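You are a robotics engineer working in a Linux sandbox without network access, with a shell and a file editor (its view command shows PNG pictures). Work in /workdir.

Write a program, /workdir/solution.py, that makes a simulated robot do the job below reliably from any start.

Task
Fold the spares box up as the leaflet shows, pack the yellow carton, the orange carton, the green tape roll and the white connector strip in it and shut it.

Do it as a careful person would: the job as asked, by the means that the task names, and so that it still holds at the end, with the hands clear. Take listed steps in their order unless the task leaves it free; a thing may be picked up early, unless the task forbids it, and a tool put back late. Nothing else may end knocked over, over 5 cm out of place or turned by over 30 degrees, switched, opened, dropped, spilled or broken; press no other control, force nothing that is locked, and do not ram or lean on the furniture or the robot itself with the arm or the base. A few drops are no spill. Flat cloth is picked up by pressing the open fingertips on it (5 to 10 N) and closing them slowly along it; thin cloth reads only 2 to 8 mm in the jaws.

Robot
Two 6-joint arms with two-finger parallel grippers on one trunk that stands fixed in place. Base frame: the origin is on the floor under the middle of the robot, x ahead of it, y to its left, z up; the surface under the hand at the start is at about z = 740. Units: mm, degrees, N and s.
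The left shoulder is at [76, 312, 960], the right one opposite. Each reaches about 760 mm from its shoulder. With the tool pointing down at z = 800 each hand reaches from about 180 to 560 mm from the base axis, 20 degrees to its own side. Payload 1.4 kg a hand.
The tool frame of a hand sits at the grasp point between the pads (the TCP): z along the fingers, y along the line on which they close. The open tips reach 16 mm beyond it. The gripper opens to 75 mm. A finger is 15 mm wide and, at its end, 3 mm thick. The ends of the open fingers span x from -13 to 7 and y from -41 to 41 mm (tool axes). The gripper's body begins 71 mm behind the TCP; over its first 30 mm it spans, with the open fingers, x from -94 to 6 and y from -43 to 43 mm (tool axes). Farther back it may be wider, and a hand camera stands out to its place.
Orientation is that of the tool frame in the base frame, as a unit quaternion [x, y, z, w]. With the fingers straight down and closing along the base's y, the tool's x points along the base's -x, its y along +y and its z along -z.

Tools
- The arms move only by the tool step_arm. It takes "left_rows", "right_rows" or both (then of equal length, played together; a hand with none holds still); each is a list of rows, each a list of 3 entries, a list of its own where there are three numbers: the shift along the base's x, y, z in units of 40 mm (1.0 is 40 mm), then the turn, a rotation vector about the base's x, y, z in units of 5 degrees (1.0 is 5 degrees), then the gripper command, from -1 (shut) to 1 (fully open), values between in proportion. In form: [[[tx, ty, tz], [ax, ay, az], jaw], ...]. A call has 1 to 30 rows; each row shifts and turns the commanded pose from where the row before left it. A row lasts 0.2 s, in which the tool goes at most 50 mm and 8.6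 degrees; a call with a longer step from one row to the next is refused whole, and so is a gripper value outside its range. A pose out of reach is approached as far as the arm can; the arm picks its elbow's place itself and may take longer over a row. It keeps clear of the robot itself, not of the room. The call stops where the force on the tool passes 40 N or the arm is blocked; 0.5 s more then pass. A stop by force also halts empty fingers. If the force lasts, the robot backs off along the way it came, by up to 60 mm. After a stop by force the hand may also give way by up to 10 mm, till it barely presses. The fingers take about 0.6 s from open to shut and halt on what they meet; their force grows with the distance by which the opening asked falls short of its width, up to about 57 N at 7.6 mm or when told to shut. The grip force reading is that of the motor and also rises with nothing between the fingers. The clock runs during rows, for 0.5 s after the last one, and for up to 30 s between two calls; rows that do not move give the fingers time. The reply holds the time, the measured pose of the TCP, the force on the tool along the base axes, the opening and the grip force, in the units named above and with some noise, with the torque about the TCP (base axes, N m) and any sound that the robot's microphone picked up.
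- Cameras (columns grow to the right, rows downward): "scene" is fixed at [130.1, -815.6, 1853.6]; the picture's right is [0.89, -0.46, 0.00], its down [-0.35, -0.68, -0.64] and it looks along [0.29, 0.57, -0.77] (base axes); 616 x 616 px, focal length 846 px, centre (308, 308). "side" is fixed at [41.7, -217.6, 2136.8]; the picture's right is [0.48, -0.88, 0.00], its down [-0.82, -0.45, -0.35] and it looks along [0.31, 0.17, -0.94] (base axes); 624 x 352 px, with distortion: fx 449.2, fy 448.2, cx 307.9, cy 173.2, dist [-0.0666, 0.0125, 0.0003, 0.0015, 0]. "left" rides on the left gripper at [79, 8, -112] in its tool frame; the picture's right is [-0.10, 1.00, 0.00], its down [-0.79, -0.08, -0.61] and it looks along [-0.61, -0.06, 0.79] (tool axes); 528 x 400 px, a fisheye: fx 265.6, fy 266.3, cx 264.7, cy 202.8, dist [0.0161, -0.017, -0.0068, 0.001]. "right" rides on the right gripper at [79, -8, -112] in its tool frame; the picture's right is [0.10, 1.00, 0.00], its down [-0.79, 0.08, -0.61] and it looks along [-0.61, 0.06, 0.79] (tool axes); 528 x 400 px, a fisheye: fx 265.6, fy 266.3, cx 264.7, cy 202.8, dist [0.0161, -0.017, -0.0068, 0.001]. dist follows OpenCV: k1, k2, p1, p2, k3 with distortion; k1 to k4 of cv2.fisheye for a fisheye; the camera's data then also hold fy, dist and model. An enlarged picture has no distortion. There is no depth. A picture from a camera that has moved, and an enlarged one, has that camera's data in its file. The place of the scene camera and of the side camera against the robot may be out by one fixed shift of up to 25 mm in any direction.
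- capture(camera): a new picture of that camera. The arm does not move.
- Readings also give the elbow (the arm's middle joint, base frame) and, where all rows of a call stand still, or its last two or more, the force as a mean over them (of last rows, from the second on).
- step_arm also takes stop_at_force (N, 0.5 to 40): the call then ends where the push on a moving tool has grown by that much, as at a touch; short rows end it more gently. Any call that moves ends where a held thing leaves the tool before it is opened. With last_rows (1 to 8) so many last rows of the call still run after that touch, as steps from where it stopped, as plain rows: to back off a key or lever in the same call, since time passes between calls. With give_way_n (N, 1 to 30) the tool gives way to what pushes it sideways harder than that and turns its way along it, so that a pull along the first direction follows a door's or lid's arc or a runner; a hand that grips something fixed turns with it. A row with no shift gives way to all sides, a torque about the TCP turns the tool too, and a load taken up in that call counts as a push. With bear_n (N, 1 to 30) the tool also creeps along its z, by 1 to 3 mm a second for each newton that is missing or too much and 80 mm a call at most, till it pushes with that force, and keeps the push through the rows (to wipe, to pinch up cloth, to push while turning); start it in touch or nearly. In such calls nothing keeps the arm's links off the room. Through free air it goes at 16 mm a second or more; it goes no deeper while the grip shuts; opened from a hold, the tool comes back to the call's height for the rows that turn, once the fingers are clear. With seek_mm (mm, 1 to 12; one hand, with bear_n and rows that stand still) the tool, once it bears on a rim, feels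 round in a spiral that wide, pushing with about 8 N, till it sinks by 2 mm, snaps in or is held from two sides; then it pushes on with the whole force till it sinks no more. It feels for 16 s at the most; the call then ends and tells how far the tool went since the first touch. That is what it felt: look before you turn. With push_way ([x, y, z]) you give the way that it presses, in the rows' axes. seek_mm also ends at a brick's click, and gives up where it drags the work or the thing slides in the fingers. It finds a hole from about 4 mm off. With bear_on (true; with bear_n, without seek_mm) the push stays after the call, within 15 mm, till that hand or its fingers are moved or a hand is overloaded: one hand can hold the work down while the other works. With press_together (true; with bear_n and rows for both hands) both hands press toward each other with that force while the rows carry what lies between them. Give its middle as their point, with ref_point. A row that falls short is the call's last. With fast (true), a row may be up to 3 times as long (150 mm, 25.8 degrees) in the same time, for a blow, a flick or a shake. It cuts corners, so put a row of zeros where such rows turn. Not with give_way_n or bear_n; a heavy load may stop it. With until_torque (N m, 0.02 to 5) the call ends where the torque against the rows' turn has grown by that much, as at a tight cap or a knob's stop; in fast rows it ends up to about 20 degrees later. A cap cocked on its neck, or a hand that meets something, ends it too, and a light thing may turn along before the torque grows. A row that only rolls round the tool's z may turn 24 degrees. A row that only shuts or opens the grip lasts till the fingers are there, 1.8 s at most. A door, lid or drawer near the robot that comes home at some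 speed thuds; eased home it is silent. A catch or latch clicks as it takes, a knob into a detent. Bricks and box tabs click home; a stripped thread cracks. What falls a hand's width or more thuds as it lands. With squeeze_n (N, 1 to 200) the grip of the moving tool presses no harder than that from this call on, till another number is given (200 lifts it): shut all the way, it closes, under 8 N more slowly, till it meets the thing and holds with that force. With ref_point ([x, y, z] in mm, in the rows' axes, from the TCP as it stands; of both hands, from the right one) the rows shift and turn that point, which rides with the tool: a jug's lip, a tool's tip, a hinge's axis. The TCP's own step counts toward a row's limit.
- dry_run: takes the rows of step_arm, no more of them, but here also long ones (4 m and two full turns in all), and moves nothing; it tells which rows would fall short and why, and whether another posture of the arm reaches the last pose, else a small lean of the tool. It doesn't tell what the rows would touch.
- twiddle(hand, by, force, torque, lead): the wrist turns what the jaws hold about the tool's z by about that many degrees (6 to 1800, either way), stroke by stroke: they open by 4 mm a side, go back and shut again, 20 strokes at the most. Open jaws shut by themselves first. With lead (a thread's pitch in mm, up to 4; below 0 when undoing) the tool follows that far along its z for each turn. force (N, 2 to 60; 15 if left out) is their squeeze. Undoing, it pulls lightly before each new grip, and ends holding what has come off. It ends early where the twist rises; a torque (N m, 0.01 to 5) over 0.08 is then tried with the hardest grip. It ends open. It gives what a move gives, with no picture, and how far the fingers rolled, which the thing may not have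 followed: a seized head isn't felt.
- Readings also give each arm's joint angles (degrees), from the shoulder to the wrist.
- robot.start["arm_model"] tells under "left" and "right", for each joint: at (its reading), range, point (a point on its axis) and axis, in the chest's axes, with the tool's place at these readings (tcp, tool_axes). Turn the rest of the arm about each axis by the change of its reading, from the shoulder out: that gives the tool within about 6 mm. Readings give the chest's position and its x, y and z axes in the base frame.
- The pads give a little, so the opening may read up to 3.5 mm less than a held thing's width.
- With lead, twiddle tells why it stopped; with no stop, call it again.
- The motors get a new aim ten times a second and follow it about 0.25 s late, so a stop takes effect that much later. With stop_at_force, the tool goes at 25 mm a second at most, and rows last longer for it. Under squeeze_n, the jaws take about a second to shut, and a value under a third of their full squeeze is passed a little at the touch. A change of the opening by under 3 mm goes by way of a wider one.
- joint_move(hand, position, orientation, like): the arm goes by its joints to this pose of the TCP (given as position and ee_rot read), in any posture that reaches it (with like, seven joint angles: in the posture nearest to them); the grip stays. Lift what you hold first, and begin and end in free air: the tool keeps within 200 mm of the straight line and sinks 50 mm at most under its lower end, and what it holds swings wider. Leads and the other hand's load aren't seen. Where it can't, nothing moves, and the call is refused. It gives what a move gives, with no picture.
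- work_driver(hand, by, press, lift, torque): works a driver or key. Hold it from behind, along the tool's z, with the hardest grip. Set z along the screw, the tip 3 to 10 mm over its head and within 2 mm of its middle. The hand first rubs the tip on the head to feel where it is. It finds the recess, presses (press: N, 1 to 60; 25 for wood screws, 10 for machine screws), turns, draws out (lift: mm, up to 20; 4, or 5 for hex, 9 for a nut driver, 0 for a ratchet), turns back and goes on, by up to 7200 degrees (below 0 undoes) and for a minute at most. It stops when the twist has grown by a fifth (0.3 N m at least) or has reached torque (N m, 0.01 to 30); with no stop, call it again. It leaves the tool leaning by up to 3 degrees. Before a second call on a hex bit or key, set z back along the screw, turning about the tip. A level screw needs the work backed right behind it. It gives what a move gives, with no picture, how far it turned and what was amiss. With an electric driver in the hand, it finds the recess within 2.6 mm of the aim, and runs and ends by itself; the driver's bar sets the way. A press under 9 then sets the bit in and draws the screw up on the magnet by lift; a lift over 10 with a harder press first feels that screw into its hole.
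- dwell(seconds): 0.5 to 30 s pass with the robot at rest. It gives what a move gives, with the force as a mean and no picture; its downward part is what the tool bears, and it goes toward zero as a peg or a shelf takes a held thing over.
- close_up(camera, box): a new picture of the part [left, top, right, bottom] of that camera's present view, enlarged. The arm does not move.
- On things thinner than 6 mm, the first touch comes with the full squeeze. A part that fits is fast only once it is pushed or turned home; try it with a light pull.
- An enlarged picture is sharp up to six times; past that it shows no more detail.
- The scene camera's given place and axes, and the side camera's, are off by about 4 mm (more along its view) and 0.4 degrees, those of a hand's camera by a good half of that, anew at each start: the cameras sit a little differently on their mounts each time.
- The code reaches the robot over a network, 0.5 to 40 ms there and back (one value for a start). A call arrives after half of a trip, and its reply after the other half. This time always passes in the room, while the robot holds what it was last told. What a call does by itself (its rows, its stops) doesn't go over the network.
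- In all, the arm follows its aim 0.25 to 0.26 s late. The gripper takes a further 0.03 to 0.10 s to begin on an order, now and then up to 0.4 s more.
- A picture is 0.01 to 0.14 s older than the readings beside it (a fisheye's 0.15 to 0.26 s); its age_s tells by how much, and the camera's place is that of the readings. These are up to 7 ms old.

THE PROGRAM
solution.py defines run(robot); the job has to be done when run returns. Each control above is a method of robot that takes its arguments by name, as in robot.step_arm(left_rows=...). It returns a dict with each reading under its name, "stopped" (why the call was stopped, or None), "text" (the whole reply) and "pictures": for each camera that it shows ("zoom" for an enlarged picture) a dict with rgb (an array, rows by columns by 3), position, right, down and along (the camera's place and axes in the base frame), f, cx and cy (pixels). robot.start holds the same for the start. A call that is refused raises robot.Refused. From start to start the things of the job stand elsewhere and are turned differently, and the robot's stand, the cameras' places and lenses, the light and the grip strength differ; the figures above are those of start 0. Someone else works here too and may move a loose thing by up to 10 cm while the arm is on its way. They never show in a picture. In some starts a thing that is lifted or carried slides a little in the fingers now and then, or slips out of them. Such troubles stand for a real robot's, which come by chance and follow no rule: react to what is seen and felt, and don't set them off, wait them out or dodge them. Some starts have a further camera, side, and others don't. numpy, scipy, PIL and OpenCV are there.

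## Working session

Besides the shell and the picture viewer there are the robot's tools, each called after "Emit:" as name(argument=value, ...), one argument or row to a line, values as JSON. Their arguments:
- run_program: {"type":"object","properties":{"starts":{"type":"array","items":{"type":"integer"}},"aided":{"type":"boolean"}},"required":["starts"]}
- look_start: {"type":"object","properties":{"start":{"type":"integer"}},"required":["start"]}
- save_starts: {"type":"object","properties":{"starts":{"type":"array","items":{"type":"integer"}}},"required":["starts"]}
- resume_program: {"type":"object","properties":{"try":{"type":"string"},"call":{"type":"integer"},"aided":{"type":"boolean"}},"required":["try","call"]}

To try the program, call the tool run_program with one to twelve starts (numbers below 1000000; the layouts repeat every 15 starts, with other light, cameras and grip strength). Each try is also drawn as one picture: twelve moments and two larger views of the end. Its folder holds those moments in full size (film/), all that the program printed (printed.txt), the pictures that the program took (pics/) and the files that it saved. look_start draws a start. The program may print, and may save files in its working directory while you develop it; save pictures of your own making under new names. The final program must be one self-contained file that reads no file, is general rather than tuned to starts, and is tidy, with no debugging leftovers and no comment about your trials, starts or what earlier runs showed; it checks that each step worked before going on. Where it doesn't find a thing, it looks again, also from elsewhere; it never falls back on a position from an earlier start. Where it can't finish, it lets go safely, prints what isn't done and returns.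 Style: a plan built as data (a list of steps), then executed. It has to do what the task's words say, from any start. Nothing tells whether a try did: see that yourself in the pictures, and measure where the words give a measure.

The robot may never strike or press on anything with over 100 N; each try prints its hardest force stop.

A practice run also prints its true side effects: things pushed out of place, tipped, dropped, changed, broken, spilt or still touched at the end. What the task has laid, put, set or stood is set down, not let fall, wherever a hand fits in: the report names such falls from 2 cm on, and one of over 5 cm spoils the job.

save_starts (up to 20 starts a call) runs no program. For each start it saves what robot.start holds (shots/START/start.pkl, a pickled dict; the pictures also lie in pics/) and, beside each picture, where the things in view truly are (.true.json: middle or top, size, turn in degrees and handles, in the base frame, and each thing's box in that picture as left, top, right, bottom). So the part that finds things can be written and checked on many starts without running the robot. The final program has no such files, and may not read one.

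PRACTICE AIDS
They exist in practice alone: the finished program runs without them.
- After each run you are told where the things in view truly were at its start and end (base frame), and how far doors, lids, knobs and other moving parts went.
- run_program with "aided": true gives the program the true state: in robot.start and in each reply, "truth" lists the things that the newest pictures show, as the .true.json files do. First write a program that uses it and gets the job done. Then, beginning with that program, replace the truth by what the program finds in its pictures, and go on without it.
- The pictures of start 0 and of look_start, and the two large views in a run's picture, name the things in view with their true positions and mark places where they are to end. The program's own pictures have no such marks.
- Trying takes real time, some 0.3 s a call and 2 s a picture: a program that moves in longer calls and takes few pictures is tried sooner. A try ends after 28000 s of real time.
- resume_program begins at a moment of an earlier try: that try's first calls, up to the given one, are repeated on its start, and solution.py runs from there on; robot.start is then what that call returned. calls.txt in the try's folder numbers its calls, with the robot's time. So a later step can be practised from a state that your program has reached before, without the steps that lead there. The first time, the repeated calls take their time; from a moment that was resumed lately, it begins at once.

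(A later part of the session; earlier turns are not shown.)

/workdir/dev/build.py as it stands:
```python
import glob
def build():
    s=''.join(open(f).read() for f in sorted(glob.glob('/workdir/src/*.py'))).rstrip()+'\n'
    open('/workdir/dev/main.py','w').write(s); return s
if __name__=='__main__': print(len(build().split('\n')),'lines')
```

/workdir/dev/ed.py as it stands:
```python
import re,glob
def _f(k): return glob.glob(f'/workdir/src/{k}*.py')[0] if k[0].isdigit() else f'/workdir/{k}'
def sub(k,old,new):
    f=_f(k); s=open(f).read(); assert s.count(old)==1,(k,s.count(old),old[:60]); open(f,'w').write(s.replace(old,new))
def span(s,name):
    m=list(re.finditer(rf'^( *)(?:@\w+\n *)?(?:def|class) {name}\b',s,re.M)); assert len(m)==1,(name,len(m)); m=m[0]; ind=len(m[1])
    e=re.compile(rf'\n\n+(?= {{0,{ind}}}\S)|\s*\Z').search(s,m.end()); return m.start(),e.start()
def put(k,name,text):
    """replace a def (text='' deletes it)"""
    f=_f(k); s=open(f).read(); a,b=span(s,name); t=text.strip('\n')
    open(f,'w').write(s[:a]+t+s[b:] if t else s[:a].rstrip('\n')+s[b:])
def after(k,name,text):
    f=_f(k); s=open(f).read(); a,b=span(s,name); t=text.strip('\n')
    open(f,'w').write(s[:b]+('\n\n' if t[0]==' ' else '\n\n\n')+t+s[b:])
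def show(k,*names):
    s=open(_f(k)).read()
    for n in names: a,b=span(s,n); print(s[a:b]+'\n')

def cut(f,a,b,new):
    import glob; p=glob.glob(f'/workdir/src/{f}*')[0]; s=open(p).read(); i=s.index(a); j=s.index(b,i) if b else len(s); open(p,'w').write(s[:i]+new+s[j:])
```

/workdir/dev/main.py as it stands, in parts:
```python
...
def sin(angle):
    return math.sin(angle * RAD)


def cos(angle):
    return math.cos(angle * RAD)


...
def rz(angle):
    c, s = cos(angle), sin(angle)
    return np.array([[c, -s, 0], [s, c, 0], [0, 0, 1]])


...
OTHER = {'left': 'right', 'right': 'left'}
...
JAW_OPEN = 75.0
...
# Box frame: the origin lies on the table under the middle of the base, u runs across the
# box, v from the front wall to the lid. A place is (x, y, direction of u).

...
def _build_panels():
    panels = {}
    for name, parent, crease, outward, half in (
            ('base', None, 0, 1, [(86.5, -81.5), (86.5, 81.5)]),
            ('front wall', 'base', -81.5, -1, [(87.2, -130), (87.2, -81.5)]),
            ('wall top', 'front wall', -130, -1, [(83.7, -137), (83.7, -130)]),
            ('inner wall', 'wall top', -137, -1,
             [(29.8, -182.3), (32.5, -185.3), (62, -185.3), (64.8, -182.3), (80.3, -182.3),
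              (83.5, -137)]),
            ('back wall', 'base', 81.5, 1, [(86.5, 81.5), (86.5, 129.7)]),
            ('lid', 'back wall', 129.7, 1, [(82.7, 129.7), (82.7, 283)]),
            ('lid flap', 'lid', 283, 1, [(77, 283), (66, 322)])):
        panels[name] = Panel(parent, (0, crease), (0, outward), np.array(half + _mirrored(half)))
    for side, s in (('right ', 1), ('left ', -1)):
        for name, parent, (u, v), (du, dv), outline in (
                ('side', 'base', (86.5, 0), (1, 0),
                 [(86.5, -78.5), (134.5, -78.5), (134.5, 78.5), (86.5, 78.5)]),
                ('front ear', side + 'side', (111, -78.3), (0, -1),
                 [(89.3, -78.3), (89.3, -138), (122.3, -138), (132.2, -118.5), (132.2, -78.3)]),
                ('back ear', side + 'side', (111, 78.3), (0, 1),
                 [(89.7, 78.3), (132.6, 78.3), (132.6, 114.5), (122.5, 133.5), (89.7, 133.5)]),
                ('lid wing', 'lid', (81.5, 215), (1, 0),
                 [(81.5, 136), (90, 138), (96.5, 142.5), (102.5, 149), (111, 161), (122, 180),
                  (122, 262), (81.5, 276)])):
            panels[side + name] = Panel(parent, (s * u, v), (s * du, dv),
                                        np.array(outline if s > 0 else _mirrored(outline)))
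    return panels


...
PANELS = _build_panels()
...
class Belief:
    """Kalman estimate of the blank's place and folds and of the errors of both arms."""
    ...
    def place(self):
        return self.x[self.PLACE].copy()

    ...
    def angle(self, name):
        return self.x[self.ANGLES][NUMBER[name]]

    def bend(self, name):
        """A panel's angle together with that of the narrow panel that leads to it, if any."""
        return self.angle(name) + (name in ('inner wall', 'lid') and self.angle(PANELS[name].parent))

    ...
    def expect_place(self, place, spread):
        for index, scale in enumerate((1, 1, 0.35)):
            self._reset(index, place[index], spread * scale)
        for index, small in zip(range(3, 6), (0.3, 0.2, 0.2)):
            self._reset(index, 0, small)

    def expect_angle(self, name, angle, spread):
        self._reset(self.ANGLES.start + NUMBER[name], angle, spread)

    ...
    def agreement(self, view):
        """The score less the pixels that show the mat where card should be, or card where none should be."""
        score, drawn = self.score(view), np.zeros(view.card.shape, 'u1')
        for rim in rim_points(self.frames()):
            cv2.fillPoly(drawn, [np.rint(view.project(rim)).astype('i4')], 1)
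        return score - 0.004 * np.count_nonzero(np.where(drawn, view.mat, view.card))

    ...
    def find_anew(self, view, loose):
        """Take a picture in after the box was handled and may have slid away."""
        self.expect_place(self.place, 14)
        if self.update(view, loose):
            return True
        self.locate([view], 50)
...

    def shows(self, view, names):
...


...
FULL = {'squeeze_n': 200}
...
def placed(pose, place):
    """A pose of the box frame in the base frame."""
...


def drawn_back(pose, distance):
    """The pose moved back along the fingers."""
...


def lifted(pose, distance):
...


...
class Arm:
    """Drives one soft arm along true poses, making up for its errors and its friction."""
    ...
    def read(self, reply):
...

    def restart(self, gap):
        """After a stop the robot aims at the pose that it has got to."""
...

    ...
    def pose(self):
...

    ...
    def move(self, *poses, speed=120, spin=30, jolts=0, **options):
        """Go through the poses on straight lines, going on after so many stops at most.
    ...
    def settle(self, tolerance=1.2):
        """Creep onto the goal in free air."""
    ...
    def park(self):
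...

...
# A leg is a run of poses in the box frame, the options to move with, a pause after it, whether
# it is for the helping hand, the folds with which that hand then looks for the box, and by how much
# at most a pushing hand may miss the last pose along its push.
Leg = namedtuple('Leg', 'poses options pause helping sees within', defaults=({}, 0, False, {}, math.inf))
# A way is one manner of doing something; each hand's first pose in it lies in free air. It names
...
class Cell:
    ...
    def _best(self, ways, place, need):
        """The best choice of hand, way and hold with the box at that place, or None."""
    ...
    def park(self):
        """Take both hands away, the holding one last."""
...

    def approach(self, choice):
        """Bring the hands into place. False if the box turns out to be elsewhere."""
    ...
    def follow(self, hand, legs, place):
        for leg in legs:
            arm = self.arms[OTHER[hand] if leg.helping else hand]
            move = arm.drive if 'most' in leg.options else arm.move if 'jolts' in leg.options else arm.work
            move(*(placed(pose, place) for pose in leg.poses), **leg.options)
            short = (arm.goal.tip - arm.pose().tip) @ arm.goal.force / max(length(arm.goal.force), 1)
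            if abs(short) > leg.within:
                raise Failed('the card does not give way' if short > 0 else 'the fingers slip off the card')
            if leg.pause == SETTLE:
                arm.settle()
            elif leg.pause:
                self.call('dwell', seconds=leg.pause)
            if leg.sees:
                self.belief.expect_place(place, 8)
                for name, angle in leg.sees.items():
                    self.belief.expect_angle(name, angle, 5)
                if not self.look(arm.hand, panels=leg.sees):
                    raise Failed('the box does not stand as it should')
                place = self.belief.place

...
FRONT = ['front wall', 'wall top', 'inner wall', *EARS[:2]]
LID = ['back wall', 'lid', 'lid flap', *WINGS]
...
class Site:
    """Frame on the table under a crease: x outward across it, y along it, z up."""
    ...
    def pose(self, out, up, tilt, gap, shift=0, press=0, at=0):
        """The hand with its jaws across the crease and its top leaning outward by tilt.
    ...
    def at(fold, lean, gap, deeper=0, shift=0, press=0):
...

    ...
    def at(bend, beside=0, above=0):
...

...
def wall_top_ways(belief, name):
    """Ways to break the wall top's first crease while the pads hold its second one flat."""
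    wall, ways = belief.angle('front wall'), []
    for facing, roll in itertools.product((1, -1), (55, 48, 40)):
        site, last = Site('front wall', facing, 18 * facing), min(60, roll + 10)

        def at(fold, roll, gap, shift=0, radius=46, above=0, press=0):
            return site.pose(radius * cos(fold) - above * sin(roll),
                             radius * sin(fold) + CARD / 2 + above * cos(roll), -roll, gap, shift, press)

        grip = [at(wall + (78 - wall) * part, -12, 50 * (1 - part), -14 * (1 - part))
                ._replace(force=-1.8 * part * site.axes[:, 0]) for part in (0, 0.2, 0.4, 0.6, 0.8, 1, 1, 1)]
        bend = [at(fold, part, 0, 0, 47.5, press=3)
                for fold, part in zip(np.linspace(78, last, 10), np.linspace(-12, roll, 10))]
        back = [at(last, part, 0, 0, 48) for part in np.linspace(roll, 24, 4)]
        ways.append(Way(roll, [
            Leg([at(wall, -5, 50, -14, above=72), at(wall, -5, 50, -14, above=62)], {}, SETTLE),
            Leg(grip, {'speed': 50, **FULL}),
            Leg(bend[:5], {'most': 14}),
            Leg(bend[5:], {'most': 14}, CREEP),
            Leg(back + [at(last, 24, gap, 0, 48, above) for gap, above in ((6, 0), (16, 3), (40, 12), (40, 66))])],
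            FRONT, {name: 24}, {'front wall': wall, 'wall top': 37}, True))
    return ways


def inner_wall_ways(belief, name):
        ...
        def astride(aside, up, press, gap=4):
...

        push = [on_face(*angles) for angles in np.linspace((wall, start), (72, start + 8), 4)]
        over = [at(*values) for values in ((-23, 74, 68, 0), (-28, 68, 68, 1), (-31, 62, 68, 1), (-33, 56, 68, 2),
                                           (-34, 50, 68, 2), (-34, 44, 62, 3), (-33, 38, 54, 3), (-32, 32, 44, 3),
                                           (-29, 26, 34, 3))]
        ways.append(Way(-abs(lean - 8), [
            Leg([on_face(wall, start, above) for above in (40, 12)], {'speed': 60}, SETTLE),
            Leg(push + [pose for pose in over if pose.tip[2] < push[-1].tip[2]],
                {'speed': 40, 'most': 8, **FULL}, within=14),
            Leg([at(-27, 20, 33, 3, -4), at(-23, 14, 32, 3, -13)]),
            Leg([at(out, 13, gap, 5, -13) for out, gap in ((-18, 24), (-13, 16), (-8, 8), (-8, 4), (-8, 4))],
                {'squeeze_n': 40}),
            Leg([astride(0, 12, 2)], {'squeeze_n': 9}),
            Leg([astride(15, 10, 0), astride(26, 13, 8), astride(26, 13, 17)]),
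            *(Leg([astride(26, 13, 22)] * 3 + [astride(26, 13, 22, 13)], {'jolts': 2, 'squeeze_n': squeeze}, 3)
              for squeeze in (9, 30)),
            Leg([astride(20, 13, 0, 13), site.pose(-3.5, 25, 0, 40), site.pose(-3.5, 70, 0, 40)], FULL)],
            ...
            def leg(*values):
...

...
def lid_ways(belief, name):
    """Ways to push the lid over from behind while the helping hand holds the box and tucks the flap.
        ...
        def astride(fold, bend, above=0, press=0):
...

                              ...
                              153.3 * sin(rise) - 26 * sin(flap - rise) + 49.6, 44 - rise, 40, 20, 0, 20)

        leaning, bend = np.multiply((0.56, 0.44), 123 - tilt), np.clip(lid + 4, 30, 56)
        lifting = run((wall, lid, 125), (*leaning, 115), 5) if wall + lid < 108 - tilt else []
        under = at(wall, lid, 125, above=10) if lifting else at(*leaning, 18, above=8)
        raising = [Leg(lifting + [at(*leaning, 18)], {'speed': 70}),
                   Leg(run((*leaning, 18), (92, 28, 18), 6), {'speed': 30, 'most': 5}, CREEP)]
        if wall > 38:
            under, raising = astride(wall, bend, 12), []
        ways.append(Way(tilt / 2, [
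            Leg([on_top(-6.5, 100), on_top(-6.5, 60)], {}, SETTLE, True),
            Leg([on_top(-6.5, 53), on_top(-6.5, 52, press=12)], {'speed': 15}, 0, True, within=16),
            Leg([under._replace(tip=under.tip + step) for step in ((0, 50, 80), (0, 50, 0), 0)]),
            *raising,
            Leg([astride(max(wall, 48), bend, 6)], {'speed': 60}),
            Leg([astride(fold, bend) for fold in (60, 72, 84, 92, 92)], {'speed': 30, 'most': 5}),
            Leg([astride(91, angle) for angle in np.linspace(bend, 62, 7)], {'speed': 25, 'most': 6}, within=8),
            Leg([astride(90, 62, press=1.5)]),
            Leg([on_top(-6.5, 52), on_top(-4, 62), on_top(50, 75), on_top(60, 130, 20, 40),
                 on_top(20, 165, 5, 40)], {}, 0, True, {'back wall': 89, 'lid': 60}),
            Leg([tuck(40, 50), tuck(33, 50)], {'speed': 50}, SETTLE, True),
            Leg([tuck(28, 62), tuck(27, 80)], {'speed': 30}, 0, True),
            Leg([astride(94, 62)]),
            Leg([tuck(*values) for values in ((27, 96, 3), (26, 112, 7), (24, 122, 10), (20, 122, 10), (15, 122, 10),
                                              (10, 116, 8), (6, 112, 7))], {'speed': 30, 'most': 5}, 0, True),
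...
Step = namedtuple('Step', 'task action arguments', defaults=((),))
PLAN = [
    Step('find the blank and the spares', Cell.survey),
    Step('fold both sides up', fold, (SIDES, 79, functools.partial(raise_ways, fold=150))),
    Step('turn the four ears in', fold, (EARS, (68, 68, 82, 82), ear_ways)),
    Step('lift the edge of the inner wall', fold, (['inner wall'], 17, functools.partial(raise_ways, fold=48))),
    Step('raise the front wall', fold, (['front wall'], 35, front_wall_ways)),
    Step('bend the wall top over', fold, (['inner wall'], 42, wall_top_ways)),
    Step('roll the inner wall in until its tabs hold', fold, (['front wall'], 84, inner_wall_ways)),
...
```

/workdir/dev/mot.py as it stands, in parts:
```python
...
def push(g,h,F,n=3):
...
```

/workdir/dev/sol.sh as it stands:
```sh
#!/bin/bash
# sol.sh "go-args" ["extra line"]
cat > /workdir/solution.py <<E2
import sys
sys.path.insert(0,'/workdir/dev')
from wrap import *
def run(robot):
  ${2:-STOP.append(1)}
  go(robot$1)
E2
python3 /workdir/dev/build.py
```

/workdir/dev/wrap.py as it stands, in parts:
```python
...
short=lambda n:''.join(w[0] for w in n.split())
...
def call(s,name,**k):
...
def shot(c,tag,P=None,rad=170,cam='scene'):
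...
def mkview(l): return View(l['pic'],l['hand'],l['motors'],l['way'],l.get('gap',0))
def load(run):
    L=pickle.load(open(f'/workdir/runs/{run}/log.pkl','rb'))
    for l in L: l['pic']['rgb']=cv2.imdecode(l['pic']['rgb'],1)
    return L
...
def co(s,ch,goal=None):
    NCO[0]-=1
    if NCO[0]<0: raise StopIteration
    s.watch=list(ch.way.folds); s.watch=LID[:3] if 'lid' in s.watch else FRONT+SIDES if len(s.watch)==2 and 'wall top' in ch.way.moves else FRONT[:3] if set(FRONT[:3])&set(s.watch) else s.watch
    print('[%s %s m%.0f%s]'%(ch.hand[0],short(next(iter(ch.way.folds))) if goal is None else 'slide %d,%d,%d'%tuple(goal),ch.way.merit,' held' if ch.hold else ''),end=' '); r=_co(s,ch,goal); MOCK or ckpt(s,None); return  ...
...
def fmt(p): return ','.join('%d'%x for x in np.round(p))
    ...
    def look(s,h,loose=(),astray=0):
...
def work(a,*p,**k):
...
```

```bash
cd /workdir/dev; export OMP_NUM_THREADS=1 OPENBLAS_NUM_THREADS=1; cat > wtv.py <<'EOF'
from wrap import *
import glob,copy
for run in sys.argv[1:]:
    run=run.replace(':','_start')
    T=open(f'/workdir/runs/{run}/trace.txt').read()
    m=re.search(r'\[[lr] iw m(?:55|48|40) held\] (\d+)',T); n0=int(m[1])
    L=[l for l in pickle.load(open(f'/workdir/runs/{run}/log.pkl','rb')) if l['n']>n0][:1]
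    l=L[0]; l['pic']['rgb']=cv2.imdecode(l['pic']['rgb'],1); v=mkview(l); out=[]
    for loose in (('inner wall',),('front wall','inner wall'),('front wall','wall top')):
        B=pickle.loads(l['belief']); ok=B.find_anew(v,loose)
        out.append('%d%d '%(ok,B.shows(v,loose))+'/'.join('%d'%B.angle(n) for n in FRONT[:3])+' b%d a%d'%(B.bend('inner wall'),B.agreement(v)))
    t=l['truth']; a=[t[n]['now'] if n in t else -99 for n in FRONT[:3]]
    print(run,'T %d/%d/%d b%d'%(*a,a[1]+a[2]),' | '.join(out),flush=True)
EOF
(python3 wtv.py 145:1000 144:1000 144:270 144:289 138:261 145:281 145:286 144:272 144:288 145:250 > /tmp/a1.txt &  python3 wtv.py 145:1010 145:263 145:275 145:278 145:279 145:280 145:282 145:292 144:274 144:283 > /tmp/a2.txt; wait); cat /tmp/a1.txt /tmp/a2.txt
```

```text
145_start1000 T 71/10/18 b28 11 52/37/28 b65 a44 | 11 69/35/-5 b29 a96 | 11 68/21/11 b33 a89
144_start1000 T 62/20/18 b38 11 58/36/6 b42 a109 | 11 59/33/7 b41 a109 | 11 62/14/24 b39 a98
144_start270 T 52/33/18 b51 11 51/37/16 b53 a167 | 11 51/38/14 b53 a167 | 11 52/29/22 b52 a156
144_start289 T 47/23/27 b51 11 45/37/14 b52 a153 | 11 45/40/11 b51 a153 | 11 45/31/22 b53 a141
138_start261 T 49/21/30 b51 11 47/37/16 b53 a127 | 11 46/34/21 b56 a114 | 11 47/30/24 b54 a113
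145_start281 T 51/32/24 b56 11 51/40/16 b57 a142 | 11 50/37/22 b59 a139 | 11 50/35/23 b59 a138
145_start286 T 52/51/9 b60 11 51/36/28 b65 a140 | 11 50/37/28 b66 a140 | 11 51/36/28 b65 a140
144_start272 T 52/51/11 b63 11 51/37/30 b68 a115 | 11 51/37/30 b68 a117 | 11 51/41/25 b67 a115
144_start288 T 46/30/24 b55 11 45/37/18 b56 a121 | 11 45/37/18 b56 a121 | 11 45/32/24 b56 a109
145_start250 T 51/35/22 b58 11 51/37/22 b59 a119 | 11 51/37/22 b59 a119 | 11 51/35/24 b60 a120
145_start1010 T 51/46/15 b61 11 51/37/26 b64 a120 | 11 50/40/24 b64 a118 | 11 50/38/26 b65 a119
145_start263 T 51/38/15 b54 11 51/39/16 b56 a155 | 11 51/39/16 b56 a154 | 11 51/32/24 b56 a155
145_start275 T 52/48/13 b62 11 51/38/28 b67 a127 | 11 51/39/26 b66 a126 | 11 51/40/26 b66 a126
145_start278 T 52/50/13 b63 11 52/39/28 b68 a114 | 11 52/39/28 b67 a115 | 11 51/40/28 b68 a115
145_start279 T 52/42/19 b61 11 50/38/26 b65 a118 | 11 50/39/24 b64 a119 | 11 50/36/29 b65 a120
145_start280 T 51/49/13 b62 11 51/39/26 b66 a62 | 11 51/40/26 b66 a63 | 11 51/38/27 b66 a64
145_start282 T 47/44/17 b61 11 48/40/20 b61 a83 | 11 47/40/22 b63 a85 | 11 47/38/25 b63 a85
145_start292 T 51/43/14 b57 11 51/39/20 b60 a143 | 11 51/36/24 b60 a141 | 11 50/37/23 b61 a141
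144_start274 T 44/43/20 b63 11 44/37/26 b64 a104 | 11 43/40/25 b65 a102 | 11 44/38/26 b65 a101
144_start283 T 44/42/16 b58 11 45/36/22 b59 a123 | 11 44/34/26 b60 a123 | 11 45/35/24 b60 a123
```

```bash
cd /workdir/dev && export OMP_NUM_THREADS=1 OPENBLAS_NUM_THREADS=1 && python3 - <<'EOF'
from ed import *
sub('70',"""            Leg(grip, {'speed': 50, **FULL}),
            Leg(bend[:5]""","""            Leg(grip[:2], {'speed': 50, **FULL}),
            Leg(grip[1:], {'speed': 50, 'most': 3}),
            Leg(bend[:5]""")
sub('70',"""FRONT, {name: 24}, {'front wall': wall, 'wall top': 37}, True))""","""FRONT, {'front wall': wall, name: 24}, {'wall top': 37}, True))""")
sub('80',"(['inner wall'], 42, wall_top_ways)","(['inner wall'], 45, wall_top_ways)")
sub('70',"""            under, raising = astride(wall, bend, 12), []
""","""            under, raising = astride(wall, bend, 12), []
        behind = max(50, at(wall, lid, 153).tip[1] + 32 - under.tip[1])
""")
sub('70',"((0, 50, 80), (0, 50, 0), 0)","((0, behind, 80), (0, behind, 0), 0)")
EOF
python3 build.py; python3 - <<'EOF'
from wrap import *
for w,l in ((19,6),(15,4),(22,8),(19,52),(45,18),(47,15),(39,9),(52,50),(4,14)):
    B=Belief(); B.expect_angle('back wall',w,1); B.expect_angle('lid',l,1)
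    W=lid_ways(B,'lid')
    print(w,l,'end',fmt([PANELS['back wall'].crease[1]+48.2*cos(w)+153*cos(w+l),48.2*sin(w)+153*sin(w+l)]),[[fmt(p.tip[1:]) for p in x.legs[2].poses] for x in W[:3:2]])
EOF
grep -n "def go" -A3 wrap.py | head -5; grep -n "def begin" -A3 wrap.py | cut -c200-500
```

```text
2269 lines
19 6 end 266,80 [['300,130', '300,50', '250,50'], ['303,123', '303,43', '253,43']]
15 4 end 273,62 [['305,111', '305,31', '254,31'], ['308,102', '308,22', '258,22']]
22 8 end 259,95 [['294,146', '294,66', '244,66'], ['298,139', '298,59', '248,59']]
19 52 end 177,160 [['211,125', '211,45', '135,45'], ['211,133', '211,53', '127,53']]
45 18 end 185,170 [['219,120', '219,40', '140,40'], ['219,124', '219,44', '140,44']]
47 15 end 186,170 [['220,122', '220,42', '139,42'], ['220,126', '220,46', '139,46']]
39 9 end 221,144 [['255,115', '255,35', '145,35'], ['255,118', '255,38', '145,38']]
52 50 end 79,188 [['181,133', '181,53', '131,53'], ['181,143', '181,63', '131,63']]
4 14 end 275,51 [['308,99', '308,19', '256,19'], ['309,90', '309,10', '259,10']]
140:def go(robot,run=None,n=None,last=99,verb={},first=None):
141-    c=begin(robot,run,n); t=time.time()
142-    if not run: c.fixed={k:{a:b for a,b in v.items()} for k,v in robot.start['pictures'].items() if k in('scene','side')}; c.step=0
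143-    if first is not None: c.step=first


old[n]); TR.update(t); c.robot=robot; c.belief.heeded=np.ones(15,bool); c.earlier=getattr(c,'earlier',None); c.clicked=getattr(c,'clicked',c.step>6); c.letdowns=getattr(c,'letdowns',Counter()); c.overviews=getattr(c,'overviews',Counter()); c.handled=getattr(c,'handled',set(c.packed)); [setattr(a,'goa
```

```bash
cd /workdir/runs; for d in 14[2-5]_* 13[78]_*; do [ -f $d/trace.txt ] && grep -E "^\[[lr] bw m2[0-9]\]" $d/trace.txt | head -1 | awk -F'|' -v d=${d/_start/:} 'NF>7{sub(/.*N\(/,"(",$1); printf "%s %s|%s\n", d,$1,$7}' | sed -E 's/g[0-9]+\/[0-9]+N//g; s/ l[0-9]+ lf[0-9]+ \|/|/; s/ +/ /g; s/lf[0-9]+//'; done | paste - - | column -t -s$'\t' | cut -c1-150
```

```text
bash: column: command not found
```

```bash
cd /workdir/runs; python3 - <<'EOF'
import glob,re
for d in sorted(glob.glob('14[2-5]_*')+glob.glob('13[78]_*')):
    try: T=open(d+'/trace.txt').read()
    except: continue
    for l in T.split('\n'):
        p=l.split(' | ')
        if len(p)>12:
            k=[i for i,x in enumerate(p) if x.startswith('g74')][0]
            print(d.replace('_start',':'),re.search(r'\(.*?\)',p[0])[0],re.sub(r'g\d+/\d+N| lf\d+','',p[k]),end=' ;; ')
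EOF
```

```text
137:236 (0,-1,-2) (3,-6,4)F0,-5,-1 bw91 l59 ;; 137:237 (-3,-2,-3) (5,-1,1) bw90 l56 ;; 137:238 (2,-1,-5) (-4,-3,1)F0,-6,-1 bw91 l58 ;; 137:240 (-6,-3,-4) (3,-4,4)F1,-6,-2 bw91 l54 ;; 137:242 (-6,0,-3) (2,-4,3)F0,-5,-1 bw91 l56 ;; 137:243 (1,-2,-6) (-2,-3,1)F-1,-6,-2 bw91 l57 ;; 137:245 (-5,-4,-4) (4,-3,3)F1,-5,-2 bw91 l60 ;; 137:247 (-2,-3,-5) (4,-4,4)F1,-6,-2 bw91 l57 ;; 137:248 (2,-3,-3) (0,-5,3)F0,-5,-1 bw91 l59 ;; 138:249 (-3,-2,-4) (2,-4,3)F0,-4,-2 bw91 l59 ;; 138:250 (0,-2,-2) (1,-2,7)F0,-5,-1 bw91 l53 ;; 138:251 (-1,-2,-2) (4,-5,4)F1,-5,-2 bw91 l58 ;; 138:252 (-2,-1,-1) (3,-4,2)F1,-6,-1 bw91 l55 ;; 138:253 (4,-2,-2) (-2,-7,3)F-1,-6,-1 bw91 l60 ;; 138:254 (-2,-2,-4) (0,-3,6)F0,-5,-1 bw91 l54 ;; 138:256 (-4,-1,-2) (-1,-4,1)F0,-5,-1 bw91 l62 ;; 138:258 (3,-2,-5) (-3,-3,0)F-1,-6,-1 bw91 l60 ;; 138:259 (2,-4,-6) (1,-4,-1)F0,-6,-2 bw91 l62 ;; 138:261 (-5,0,-5) (3,-5,4)F0,-4,-1 bw91 l58 ;; 138:262 (-1,0,-3) (1,-1,0)F0,-1,0 bw3 l16 ;; 138:262 (-2,0,-2) (0,-1,1)F1,-2,-1 bw2 ;; 138:263 (1,-19,-27) (-2,0,0)F-1,-1,-1 bw87 l36 ;; 138:263 (2,-4,-3) (3,1,1)F1,-5,-2 bw91 l59 ;; 142:255 (-1,-2,-4) (3,-5,3)F0,-5,-1 bw91 l56 ;; 142:257 (-2,-2,-3) (3,-6,7)F0,-3,0 bw91 l50 ;; 142:260 (-5,-2,-2) (7,-4,6)F0,-6,-1 bw91 l60 ;; 142:264 (-3,-4,-2) (3,-3,2)F1,-6,-2 bw91 l58 ;; 142:265 (-2,1,-3) (3,-3,4)F-1,-5,-1 bw91 l57 ;; 142:266 (-5,-4,-3) (2,0,2) bw91 l55 ;; 142:267 (-3,-1,-2) (2,-4,4)F0,-5,-2 bw91 l55 ;; 142:268 (5,-2,-5) (-2,-4,-1)F0,-6,-1 bw91 l62 ;; 142:269 (-1,-2,-3) (4,-6,4)F1,-4,-1 bw91 l57 ;; 142:271 (1,-2,-3) (2,2,2) bw90 l63 ;; 142:273 (2,-3,-5) (-2,-6,2)F-1,-6,-1 bw91 l59 ;; 142:277 (-5,-1,-2) (4,-6,4)F1,-6,-1 bw91 l56 ;; 144:1000 (-4,1,-2) (1,-1,7)F0,-5,-1 bw91 l54 ;; 144:1007 (-1,-2,-2) (3,-3,6)F0,-5,-2 bw91 l52 ;; 144:1009 (4,-3,-6) (1,-6,-1)F0,-5,-2 bw91 l63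 ;; 144:1010 (-6,-18,-27) (0,2,-1)F0,-2,-1 bw90 l37 ;; 144:270 (2,-2,-5) (4,-2,7)F1,-5,-2 bw91 l53 ;; 144:272 (-3,-1,-3) (5,-2,2)F1,-6,-1 bw91 l54 ;; 144:274 (-2,0,-6) (-3,0,0) bw90 l58 ;; 144:276 (-4,-3,-5) (-2,-2,0)F-2,-4,-2 bw91 l63 ;; 144:283 (-1,-2,-6) (-2,-3,3)F0,-4,-1 bw90 l63 ;; 144:284 (-2,-2,-3) (2,-3,4)F1,-6,-2 bw91 l54 ;; 144:288 (5,-1,-6) (-1,-4,3)F0,-4,-1 bw91 l61 ;; 144:289 (1,-3,-8) (2,-8,3)F1,-4,-1 bw91 l61 ;; Traceback (most recent call last):
  File "<stdin>", line 8, in <module>
IndexError: list index out of range
```

```bash
cd /workdir/dev && export OMP_NUM_THREADS=1 OPENBLAS_NUM_THREADS=1 && python3 - <<'EOF'
from ed import *
sub('60',"""# it is for the helping hand, the folds with which that hand then looks for the box, and by how much
# at most a pushing hand may miss the last pose along its push.
Leg = namedtuple('Leg', 'poses options pause helping sees within', defaults=({}, 0, False, {}, math.inf))""",
"""# it is for the helping hand, the folds with which that hand then looks for the box, and how far
# a pushing hand may end short of the last pose or past it.
Leg = namedtuple('Leg', 'poses options pause helping sees short past', defaults=({}, 0, False, {}, math.inf, math.inf))""")
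sub('60',"""            if abs(short) > leg.within:""","""            if short > leg.short or -short > leg.past:""")
sub('70',"within=14","short=14")
sub('70',"within=16","past=16")
sub('70',"within=8","short=8")
EOF
cat > exp1.py <<'EOF'
from wrap import *
import wrap
def setup():
    lw=main.lid_ways; N=[0]
    def once(b,n):
        W=lw(b,n); N[0]+=1
        if N[0]==1: W=[w._replace(legs=[l._replace(past=-99) if l.short==8 else l for l in w.legs]) for w in W]
        return W
    PLAN[12]=PLAN[12]._replace(arguments=(['lid'],177,once))
    def tell(c,t):
        shot(c,'r',np.r_[c.belief.place[:2],800],200); b=FRESH.get('spares box')
        print(c.n,t,b and fmt([*b['centre'][:2],b['yaw']]),' '.join('%s%.0f'%(short(n),FRESH[n]['now']) for n in LID if n in FRESH))
    def withdraw(self):
        c=self.cell; tell(c,'before '+self.hand)
        loose = self.pose()._replace(gap=min(self.gap + 20, JAW_OPEN))
        with contextlib.suppress(Failed):
            self.move(loose, loose, drawn_back(loose, 50), speed=60, jolts=3, **FULL)
        tell(c,'drawn'); self.park(); tell(c,'parked')
    Arm.withdraw=withdraw
EOF
./sol.sh ",'145_start278',738,verb={12:[1]}" "import exp1; exp1.setup()"
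```

```text
2269 lines
```

Emit:
resume_program(
  try="145_start278",
  call=738,
  aided=true,
)

```text
start 278: the program ran to its end; ended at 2003 s after 111 calls; force stops 1, the hardest at 40 N; side effects: none; picture: runs/146_start278/film.png
truly, at the start (base frame, mm): spares box middle [449.0, -314.0, 741.0], turned -15.0 degrees; yellow carton middle [283.0, 121.0, 749.0], turned -126.0 degrees; spares box inside top [449.0, -312.0, 743.0], turned -15.0 degrees; orange carton middle [642.0, 174.0, 749.0], turned -139.0 degrees; green tape roll middle [619.0, 99.0, 749.0], turned -11.0 degrees; white connector strip middle [515.0, 103.0, 748.0], turned 79.0 degrees; coffee grinder middle [445.0, 465.0, 808.0], turned -90.0 degrees; ring burr middle [305.0, 540.0, 752.0], turned -90.0 degrees; brass thumb nut middle [305.0, 465.0, 747.0], turned -90.0 degrees; spares box left side middle [341.0, -286.0, 741.0], turned to 0.0 degrees (shut 90.0, open 0.0); spares box left back ear middle [369.0, -184.0, 741.0], turned to 0.0 degrees (shut 90.0, open 0.0); rusty burr middle [305.0, 375.0, 755.0], turned -90.0 degrees; hopper lid middle [420.0, 625.0, 754.0], turned -90.0 degrees; spares box back wall middle [475.0, -211.0, 741.0], turned to -0.0 degrees (shut 90.0, open 0.0); spares box left front ear middle [314.0, -389.0, 741.0], turned to -0.0 degrees (shut 90.0, open 0.0); spares box left lid wing middle [405.0, -86.0, 741.0], turned to 0.0 degrees (shut 90.0, open 0.0)
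truly, at the end (base frame, mm): spares box middle [338.0, -209.0, 741.0], turned -23.0 degrees; yellow carton middle [291.0, -226.0, 752.0], turned 156.0 degrees; spares box inside top [338.0, -208.0, 743.0], turned -23.0 degrees; orange carton middle [370.0, -251.0, 752.0], turned 66.0 degrees; green tape roll middle [389.0, -183.0, 752.0], turned 10.0 degrees; white connector strip middle [312.0, -156.0, 751.0], turned -113.0 degrees; brass thumb nut middle [305.0, 465.0, 747.0], turned -90.0 degrees; rusty burr middle [305.0, 375.0, 755.0], turned -90.0 degrees; spares box wall top middle [307.0, -281.0, 789.0], turned to 93.9 degrees (shut 90.0, open 0.0); ring burr middle [305.0, 540.0, 752.0], turned -90.0 degrees; spares box front wall middle [305.0, -285.0, 766.0], turned to 89.4 degrees (shut 90.0, open 0.0); coffee grinder middle [445.0, 465.0, 808.0], turned -90.0 degrees; spares box inner wall middle [308.0, -278.0, 765.0], turned to 85.2 degrees (shut 90.0, open 0.0); spares box right front ear middle [359.0, -304.0, 766.0], turned to 89.6 degrees (shut 90.0, open 0.0); new burr middle [350.0, 305.0, 755.0], turned -90.0 degrees; spares box lid flap middle [310.0, -274.0, 763.0], turned to 84.7 degrees (shut 90.0, open 0.0)
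truly, parts that move: spares box left side turns from 90 (shut) to 0 (open) degrees: 0 at the start, 0 to 140.2 on the way, 89.7 at the end; spares box left back ear turns from 90 (shut) to 0 (open) degrees: 0 at the start, -8.6 to 151 on the way, 89.4 at the end; spares box back wall turns from 90 (shut) to 0 (open) degrees: -0 at the start, -4.2 to 90.8 on the way, 87.5 at the end; spares box left front ear turns from 90 (shut) to 0 (open) degrees: -0 at the start, -8.3 to 140.5 on the way, 89.6 at the end; spares box left lid wing turns from 90 (shut) to 0 (open) degrees: 0 at the start, 0 to 150.7 on the way, 87.8 at the end; spares box inner wall turns from 90 (shut) to 0 (open) degrees: 0 at the start, -0.1 to 110.7 on the way, 85.2 at the end; spares box wall top turns from 90 (shut) to 0 (open) degrees: -0 at the start, -4.9 to 94.6 on the way, 93.9 at the end; spares box front wall turns from 90 (shut) to 0 (open) degrees: -0 at the start, -0.2 to 92.6 on the way, 89.4 at the end
[l bw m24] 772   l g0/44N(-3,-2,-3) l6 lf60 | g0/42N(-6,-2,2) l6 lf60 | g0/41N(-3,3,4) bw48 l16 | g0/41N(3,0,2)F1,-3,-2 bw91 l20 | g20/0N(-4,3,-3) bw49 l9 | g19/0N(2,2,3)F1,-3,-2 bw90 l15

FAILED at 772 the fingers slip off the card
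773 before left 339,-212,-23 bw91 l60 lf59
775 drawn 339,-212,-23 bw74 l37 llw88
778 parked 339,-212,-23 bw48
779 before right 339,-212,-23 bw48
782 drawn 338,-214,-23 bw47
784 parked 338,-214,-23 
788 seen 351,-209,-22 /338,-214,-23 t0 bw=38/47 l=37/27 lf=59/59 [192.3 230.8]
[l bw m27] 844   l g0/40N(0,-2,-3) l27 lf59 | g0/45N(0,0,-6) bw47 l27 | g0/45N(-1,2,-9) bw47 l27 | g0/44N(1,0,4)F-1,-1,3 bw86 l32 | g33/0N(3,0,0) bw47 l28 | g33/0N(2,-1,3)F0,-1,1 bw90 l34 | g74/0N(1,1,2)F-1,-2,-1 bw90 l55 lf59 | g74/1N(4,1,2) bw90 l54 lf59 | g40/0N(2,1,-1) bw90 l53 lf59 | g40/0N(0,-4,-1) bw90 l65 lf64 | g74/0N(5,5,-2) bw90 l65 lf65 | g40/0N(0,2,3)F0,3,0 bw87 l86 lf110 | g52/2N(3,3,-3) bw87 l86 lf113 | g22/0N(0,0,-2) bw87 l85 lf91 | g22/0N(1,-1,-3) bw88 l95 lf85 | g52/0N(2,3,-10) bw88 l95 lf85 | g22/0N(1,0,1) bw88 l95 lf85
847 seen 347,-205,-23 /338,-209,-23 t0 bw=82/88 l=101/95 lf=85/85 [147.3 151.7]
CK 847 step 12
CK 849 step 13
```

```bash
cd /workdir/runs/145_start278; ls | grep -v "^v0" ; sed -n '760,780p' calls.txt | cut -c1-250; ls film; ls | grep "^v07[4-9]"; sed -n '20,36p' ../146_start278/calls.txt | cut -c1-200
```

```text
calls.txt
ck.pkl
film
film.png
log.pkl
pics
printed.txt
solution.py
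trace.txt
760 1823.4 s step_arm
761 1825.0 s step_arm
762 1826.3 s step_arm
763 1827.7 s step_arm
764 1828.8 s step_arm
765 1829.7 s step_arm
766 1830.7 s step_arm
767 1831.6 s step_arm
768 1832.5 s step_arm
769 1833.5 s step_arm
770 1834.4 s step_arm
771 1835.6 s step_arm
772 1836.7 s step_arm
773 1839.0 s step_arm
774 1845.4 s step_arm
775 1846.5 s step_arm
776 1848.7 s step_arm
777 1851.6 s step_arm
778 1854.4 s step_arm
779 1854.4 s capture
780 1866.5 s step_arm
00_0s.png
01_63s.png
02_125s.png
03_193s.png
04_314s.png
05_529s.png
06_839s.png
07_1093s.png
08_1352s.png
09_1579s.png
10_1973s.png
11_2409s.png
v0741_r.jpg
v0744_l.jpg
v0779_r.jpg
v0781_r.jpg
v0783_r.jpg
v0786_r.jpg
v0791_r.jpg
v0794_r.jpg
v0797_l.jpg
20 55.1 s step_arm
21 55.2 s capture
22 58.6 s step_arm
23 58.6 s capture
24 62.8 s step_arm
25 62.8 s capture
26 67.6 s step_arm
27 78.1 s step_arm
28 78.2 s capture
29 79.4 s step_arm
30 80.6 s step_arm
31 81.7 s step_arm
32 82.8 s step_arm
33 86.2 s step_arm
34 87.5 s step_arm
35 88.7 s step_arm
36 89.8 s step_arm
```

```bash
cd /workdir/runs; for d in 144_start1010 138_start263; do grep -B3 -A8 -E "^\[[lr] bw m2[0-9]\]" $d/trace.txt | head -14 | cut -c1-420; echo; done; diff /tmp/src_bak14/70_folds.py /tmp/src_bak15/70_folds.py | cut -c1-170
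```

```text
CK 767 step 11
[r slide 386,-182,-9 m20] 773   r g44/0N(-1,-4,0) | g2/56N(-1,-4,-1) | g44/0N(5,3,3)
775 seen 392,-190,-10 /390,-180,-9 t0 l=8/? [209.7 265.1]
[l bw m27] 830   l g0/43N(-6,-18,-27) l6 lf60 | g0/43N(-4,-2,-4) l6 lf60 | g0/42N(8,11,23) bw20 l32 lf72 | g0/43N(0,-1,-2)F0,-3,0 bw69 l26 | g22/0N(-2,2,-5) bw33 l18 | g22/0N(1,-1,5)F1,-2,0 bw73 l26 | g74/0N(0,2,-1)F0,-2,-1 bw90 l37 | g74/1N(1,5,-3) bw90 l32 | g40/0N(2,3,1) bw90 l32 lf60 | g40/0N(-1,0,1) bw90 l28 lf60 | g74/0N(-3,0,-1) bw62 l22 lf60 | g40/0N(-1,0,-1)F0,0,0 bw61 l22 | g52/0N(-4,5,-9) bw45 l19 | g22/0N
   NOFIT 833 [17.  48.8]
   NOFIT 833 [ 7.5 69.5]
   NOFIT 833 [ 19.5 107.7]
   NOFIT 833 [  7.5 123.9]
   NOFIT 835 [ 9.5 19.1]
   NOFIT 835 [3.  8.2]
835 seen 378,-290,-8 /380,-278,-7 t0 bw=102/? l=78/19 lf=85/60 [75.  81.2]
CK 835 step 12

[l bw m46] 799   l g2/58N(0,2,-1) l-0 lf60 | g2/58N(0,-2,2) bw0 l-0 lf60 | g2/58N(2,0,1)F-1,1,1 l9 lf60 | g2/58N(0,-2,5)F-1,2,-1 l24 lf60 | g30/0N(7,-4,4) l11 lf60 | g34/0N(1,4,1) l11 lf60
802 seen 375,-163,0 /365,-167,0 t0 bw=20/19 l=9/11 lf=59/60 [290.5 345.7]
CK 802 step 10
[l bw m27] 858   l g0/44N(1,-19,-27) l11 lf60 | g0/43N(5,-3,7) l11 lf60 | g0/43N(11,5,12) bw9 l51 lf60 | g0/43N(-2,0,-1)F-1,-1,0 bw62 l35 | g22/0N(3,-1,-2) bw30 l23 | g22/0N(1,-3,5)F-1,-1,-1 bw64 l39 | g74/0N(-2,0,0)F-1,-1,-1 bw87 l36 | g74/1N(1,0,-2) bw87 l36 | g40/0N(1,6,3) bw90 l38 lf60 | g41/0N(1,-2,3) bw85 l49 lf111 | g73/0N(10,11,1) bw90 l41 lf137 | g40/0N(-6,2,-5)F-1,1,-3 bw84 l37 | g51/0N(-2,7,-14) bw50 l24 |
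   NOFIT 862 [ 3.5 70.5]
   NOFIT 862 [  8.5 103. ]
   NOFIT 862 [  2.5 128.7]
868 seen 379,-247,0 /369,-249,-1 t0 bw=53/46 l=17/24 lf=65/85 [150. 231.]
[l bw m27] 916   l g0/40N(2,-4,-3) l24 lf85 | g22/0N(-5,3,1) bw46 l24 | g22/0N(-3,3,2) bw49 l24 | g22/0N(-1,-1,2)F1,-3,-3 bw90 l31 | g74/0N(3,1,1)F1,-5,-2 bw91 l59 lf85 | g74/1N(2,1,0) bw90 l59 lf85 | g40/0N(3,6,5) bw90 l59 lf85 | g40/0N(-1,3,3) bw90 l62 lf85 | g74/0N(6,2,5) bw90 l62 lf85 | g40/1N(2,3,1)F0,1,-1 bw87 l85 lf116 | g53/2N(-4,2,-2) bw87 l84 lf120 | g22/0N(3,6,1) bw86 l81 lf92 | g22/0N(1,4,-4) bw88 l94 lf8
919 seen 379,-250,0 /368,-255,-1 t0 bw=82/88 l=99/94 lf=85/86 [82.5 84.7]
CK 919 step 11
CK 921 step 12

364,365c364,365
<             Leg([on_top(-3.5, 100), on_top(-3.5, 60)], {}, SETTLE, True),
<             Leg([on_top(-3.5, 53), on_top(-3.5, 52, press=12)], {'speed': 15}, 0, True),
---
>             Leg([on_top(-6.5, 100), on_top(-6.5, 60)], {}, SETTLE, True),
>             Leg([on_top(-6.5, 53), on_top(-6.5, 52, press=12)], {'speed': 15}, 0, True, within=16),
372c372
<             Leg([on_top(-3.5, 52), on_top(-3.5, 62), on_top(50, 75), on_top(60, 130, 20, 40),
---
>             Leg([on_top(-6.5, 52), on_top(-4, 62), on_top(50, 75), on_top(60, 130, 20, 40),
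394,395c394
<         pose = placed(pose, step * part)
<         return pose._replace(tip=pose.tip - TABLE * UP)
---
>         return lifted(placed(pose, step * part), -TABLE)
```

```bash
cd /workdir/dev && cat > exp2.py <<'EOF'
from wrap import *
import wrap
def trial(c,variants):
    ways=lid_ways(c.belief,'lid'); ch=c._best(ways,c.belief.place,5); print(ch.hand,ch.way.merit,c.approach(ch))
    h=OTHER[ch.hand]; a=c.arms[h]
    ff=1 if np.allclose(Site('front wall',1).pose(0,0,32,0).rot,ch.way.legs[0].poses[0].rot) else -1
    front=Site('front wall',ff); print('facing',ff,fmt(a.motors))
    def tell(t):
        place=c.belief.place
        shot(c,'h',np.r_[place[:2],780]-60*rz(place[2])[:,1],110); b=FRESH.get('spares box')
        d=(a.pose().tip-a.goal.tip)@rz(place[2])
        print(c.n,t,'d',fmt(d),'g%.0f'%a.gap,'F',fmt(c.F[h]@rz(place[2])),b and fmt([*b['centre'],b['yaw'],b['tilt']]),end=' | ')
    for out,gap,bias,press in variants:
        place=c.belief.place
        def P(up,f=0):
            p=front.pose(out,up,32,gap,-gap/2,press*f,-gap/2); return placed(p._replace(force=p.force+(0,bias*f,0)),place)
        a.work(P(100),P(60)); a.settle(); print((out,gap,bias,press),end=' ')
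        a.work(P(53),P(52,1),speed=15); c.call('dwell',seconds=1); tell('on')
        if abs((a.pose().tip-a.goal.tip)[2])>15: a.restart(gap); a.work(lifted(a.goal,60),speed=40)
        else: a.work(P(52),P(62))
        a.work(P(100)); tell('off'); c.belief.expect_place(place,12); print(c.look(h),fmt(c.belief.place))
def setup(v):
    PLAN[12]=Step('x',trial,(v,)); STOP.append(1); del PLAN[13:]
EOF
./sol.sh ",'144_start1010',775,first=12" "import exp2; exp2.setup([(-6.5,0,0,12),(-5,10,0,12),(-5,10,2,12),(-3.5,0,0,12),(-9.5,0,0,12)])"
```

```text
2269 lines
```

Emit:
resume_program(
  try="144_start1010",
  call=775,
  aided=true,
)

```text
start 1010: the program ran to its end; ended at 1962 s after 64 calls; force stops 0; side effects: none; picture: runs/147_start1010/film.png
truly, at the start (base frame, mm): spares box middle [470.0, -282.0, 741.0], turned -6.0 degrees; yellow carton middle [394.0, 245.0, 749.0], turned -91.0 degrees; spares box inside top [471.0, -280.0, 743.0], turned -6.0 degrees; orange carton middle [607.0, 140.0, 749.0], turned 73.0 degrees; green tape roll middle [311.0, 117.0, 749.0], turned -114.0 degrees; white connector strip middle [508.0, 228.0, 748.0], turned 36.0 degrees; spares box left back ear middle [372.0, -165.0, 741.0], turned to 0.0 degrees (shut 90.0, open 0.0); spares box left lid wing middle [393.0, -63.0, 741.0], turned to 0.0 degrees (shut 90.0, open 0.0); spares box left side middle [360.0, -270.0, 741.0], turned to 0.0 degrees (shut 90.0, open 0.0); spares box back wall middle [482.0, -177.0, 741.0], turned to -0.0 degrees (shut 90.0, open 0.0); rusty burr middle [355.0, 425.0, 755.0], turned -90.0 degrees; brass thumb nut middle [355.0, 515.0, 747.0], turned -90.0 degrees; spares box lid middle [493.0, -77.0, 741.0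], turned to 0.0 degrees (shut 90.0, open 0.0); ring burr middle [355.0, 590.0, 752.0], turned -90.0 degrees; new burr middle [400.0, 355.0, 755.0], turned -90.0 degrees; spares box left front ear middle [349.0, -377.0, 741.0], turned to -0.0 degrees (shut 90.0, open 0.0)
truly, at the end (base frame, mm): spares box middle [390.0, -180.0, 741.0], turned -9.0 degrees; yellow carton middle [425.0, -133.0, 752.0], turned -8.0 degrees; spares box inside top [390.0, -178.0, 743.0], turned -9.0 degrees; orange carton middle [350.0, -144.0, 752.0], turned 80.0 degrees; green tape roll middle [351.0, -202.0, 752.0], turned -77.0 degrees; white connector strip middle [431.0, -219.0, 751.0], turned 79.0 degrees; spares box lid flap middle [431.0, 82.0, 845.0], turned to 59.8 degrees (shut 90.0, open 0.0); spares box wall top middle [378.0, -258.0, 789.0], turned to 92.3 degrees (shut 90.0, open 0.0); spares box front wall middle [377.0, -261.0, 766.0], turned to 89.4 degrees (shut 90.0, open 0.0); spares box inner wall middle [378.0, -254.0, 766.0], turned to 86.8 degrees (shut 90.0, open 0.0); spares box left front ear middle [321.0, -249.0, 766.0], turned to 89.6 degrees (shut 90.0, open 0.0); spares box right front ear middle [434.0, -266.0, 766.0], turned to 89.6 degrees (shut 90.0, open 0.0); spares box lid middle [420.0, 13.0, 792.0], turned to 5.7 degrees (shut 90.0, open 0.0); spares box left side middle [304.0, -167.0, 766.0], turned to 89.6 degrees (shut 90.0, open 0.0); spares box right side middle [475.0, -193.0, 766.0], turned to 89.8 degrees (shut 90.0, open 0.0); spares box left lid wing middle [337.0, 21.0, 810.0], turned to 88.0 degrees (shut 90.0, open 0.0)
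truly, parts that move: spares box left back ear turns from 90 (shut) to 0 (open) degrees: 0 at the start, -1.9 to 153.8 on the way, 90.7 at the end; spares box left lid wing turns from 90 (shut) to 0 (open) degrees: 0 at the start, 0 to 149.3 on the way, 88 at the end; spares box left side turns from 90 (shut) to 0 (open) degrees: 0 at the start, 0 to 135.8 on the way, 89.6 at the end; spares box back wall turns from 90 (shut) to 0 (open) degrees: -0 at the start, -5.2 to 20.5 on the way, 20.4 at the end; spares box lid turns from 90 (shut) to 0 (open) degrees: 0 at the start, -0.3 to 19.2 on the way, 5.7 at the end; spares box left front ear turns from 90 (shut) to 0 (open) degrees: -0 at the start, -1.9 to 139.4 on the way, 89.6 at the end; spares box inner wall turns from 90 (shut) to 0 (open) degrees: 0 at the start, 0 to 110 on the way, 86.8 at the end; spares box wall top turns from 90 (shut) to 0 (open) degrees: -0 at the start, -3.5 to 93.2 on the way, 92.3 at the end
left 27.0 True
facing -1 -10,27,108,47,57,2
(-6.5, 0, 0, 12) 787 on d -3,-1,-4 g0 F 2,-1,14 390,-180,741,-9,0 | 791 off d 5,0,4 g0 F -1,0,-3 390,-180,741,-9,0 | True 389,-188,-10
(-5, 10, 0, 12) 799 on d 0,-3,-4 g10 F 0,-1,16 390,-180,741,-9,0 | 803 off d 3,0,4 g10 F -1,0,-5 390,-180,741,-9,0 | True 389,-187,-10
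(-5, 10, 2, 12) 811 on d -4,1,-5 g10 F 0,-1,13 390,-180,741,-9,0 | 814 off d 4,2,4 g10 F 0,1,-4 390,-180,741,-9,0 | True 390,-187,-10
(-3.5, 0, 0, 12) 821 on d -4,-3,-4 g0 F 1,-2,16 390,-180,741,-9,0 | 825 off d 3,0,2 g0 F -1,-1,-4 390,-180,741,-9,0 | True 390,-187,-10
(-9.5, 0, 0, 12) 834 on d -3,0,-6 g0 F 3,-1,12 390,-180,741,-9,0 | 838 off d 3,2,3 g0 F 0,0,-2 390,-180,741,-9,0 | True 390,-187,-10
CK 839 step 12
```

```bash
cd /workdir/dev && cat pics.py; ls ../runs/147_start1010 | grep sh; python3 pics.py 3 420 147:1010:787,799,811,821,834
```

```text
# pics.py cols size run:start:n,n ...
import sys,glob,cv2,numpy as np
cols,S=int(sys.argv[1]),int(sys.argv[2]); ims=[]
for a in sys.argv[3:]:
    r,s,ns=a.split(':')
    for n in ns.split(','):
        for f in glob.glob(f'/workdir/runs/{r}_start{s}/v{int(n):04d}_*.jpg'):
            i=cv2.resize(cv2.imread(f),(S,S*400//528),interpolation=cv2.INTER_AREA); i=(255*(i/255.)**.75).astype('u1'); cv2.putText(i,f'{s}:{n}',(3,14),0,.5,(0,255,255),1); ims.append(i)
ims+=[ims[0]*0]*(-len(ims)%cols); cv2.imwrite('/workdir/dev/a.png',np.vstack([np.hstack(ims[i:i+cols]) for i in range(0,len(ims),cols)]))
v0787_sh.jpg
v0791_sh.jpg
v0799_sh.jpg
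v0803_sh.jpg
v0811_sh.jpg
v0814_sh.jpg
v0821_sh.jpg
v0825_sh.jpg
v0834_sh.jpg
v0838_sh.jpg
```

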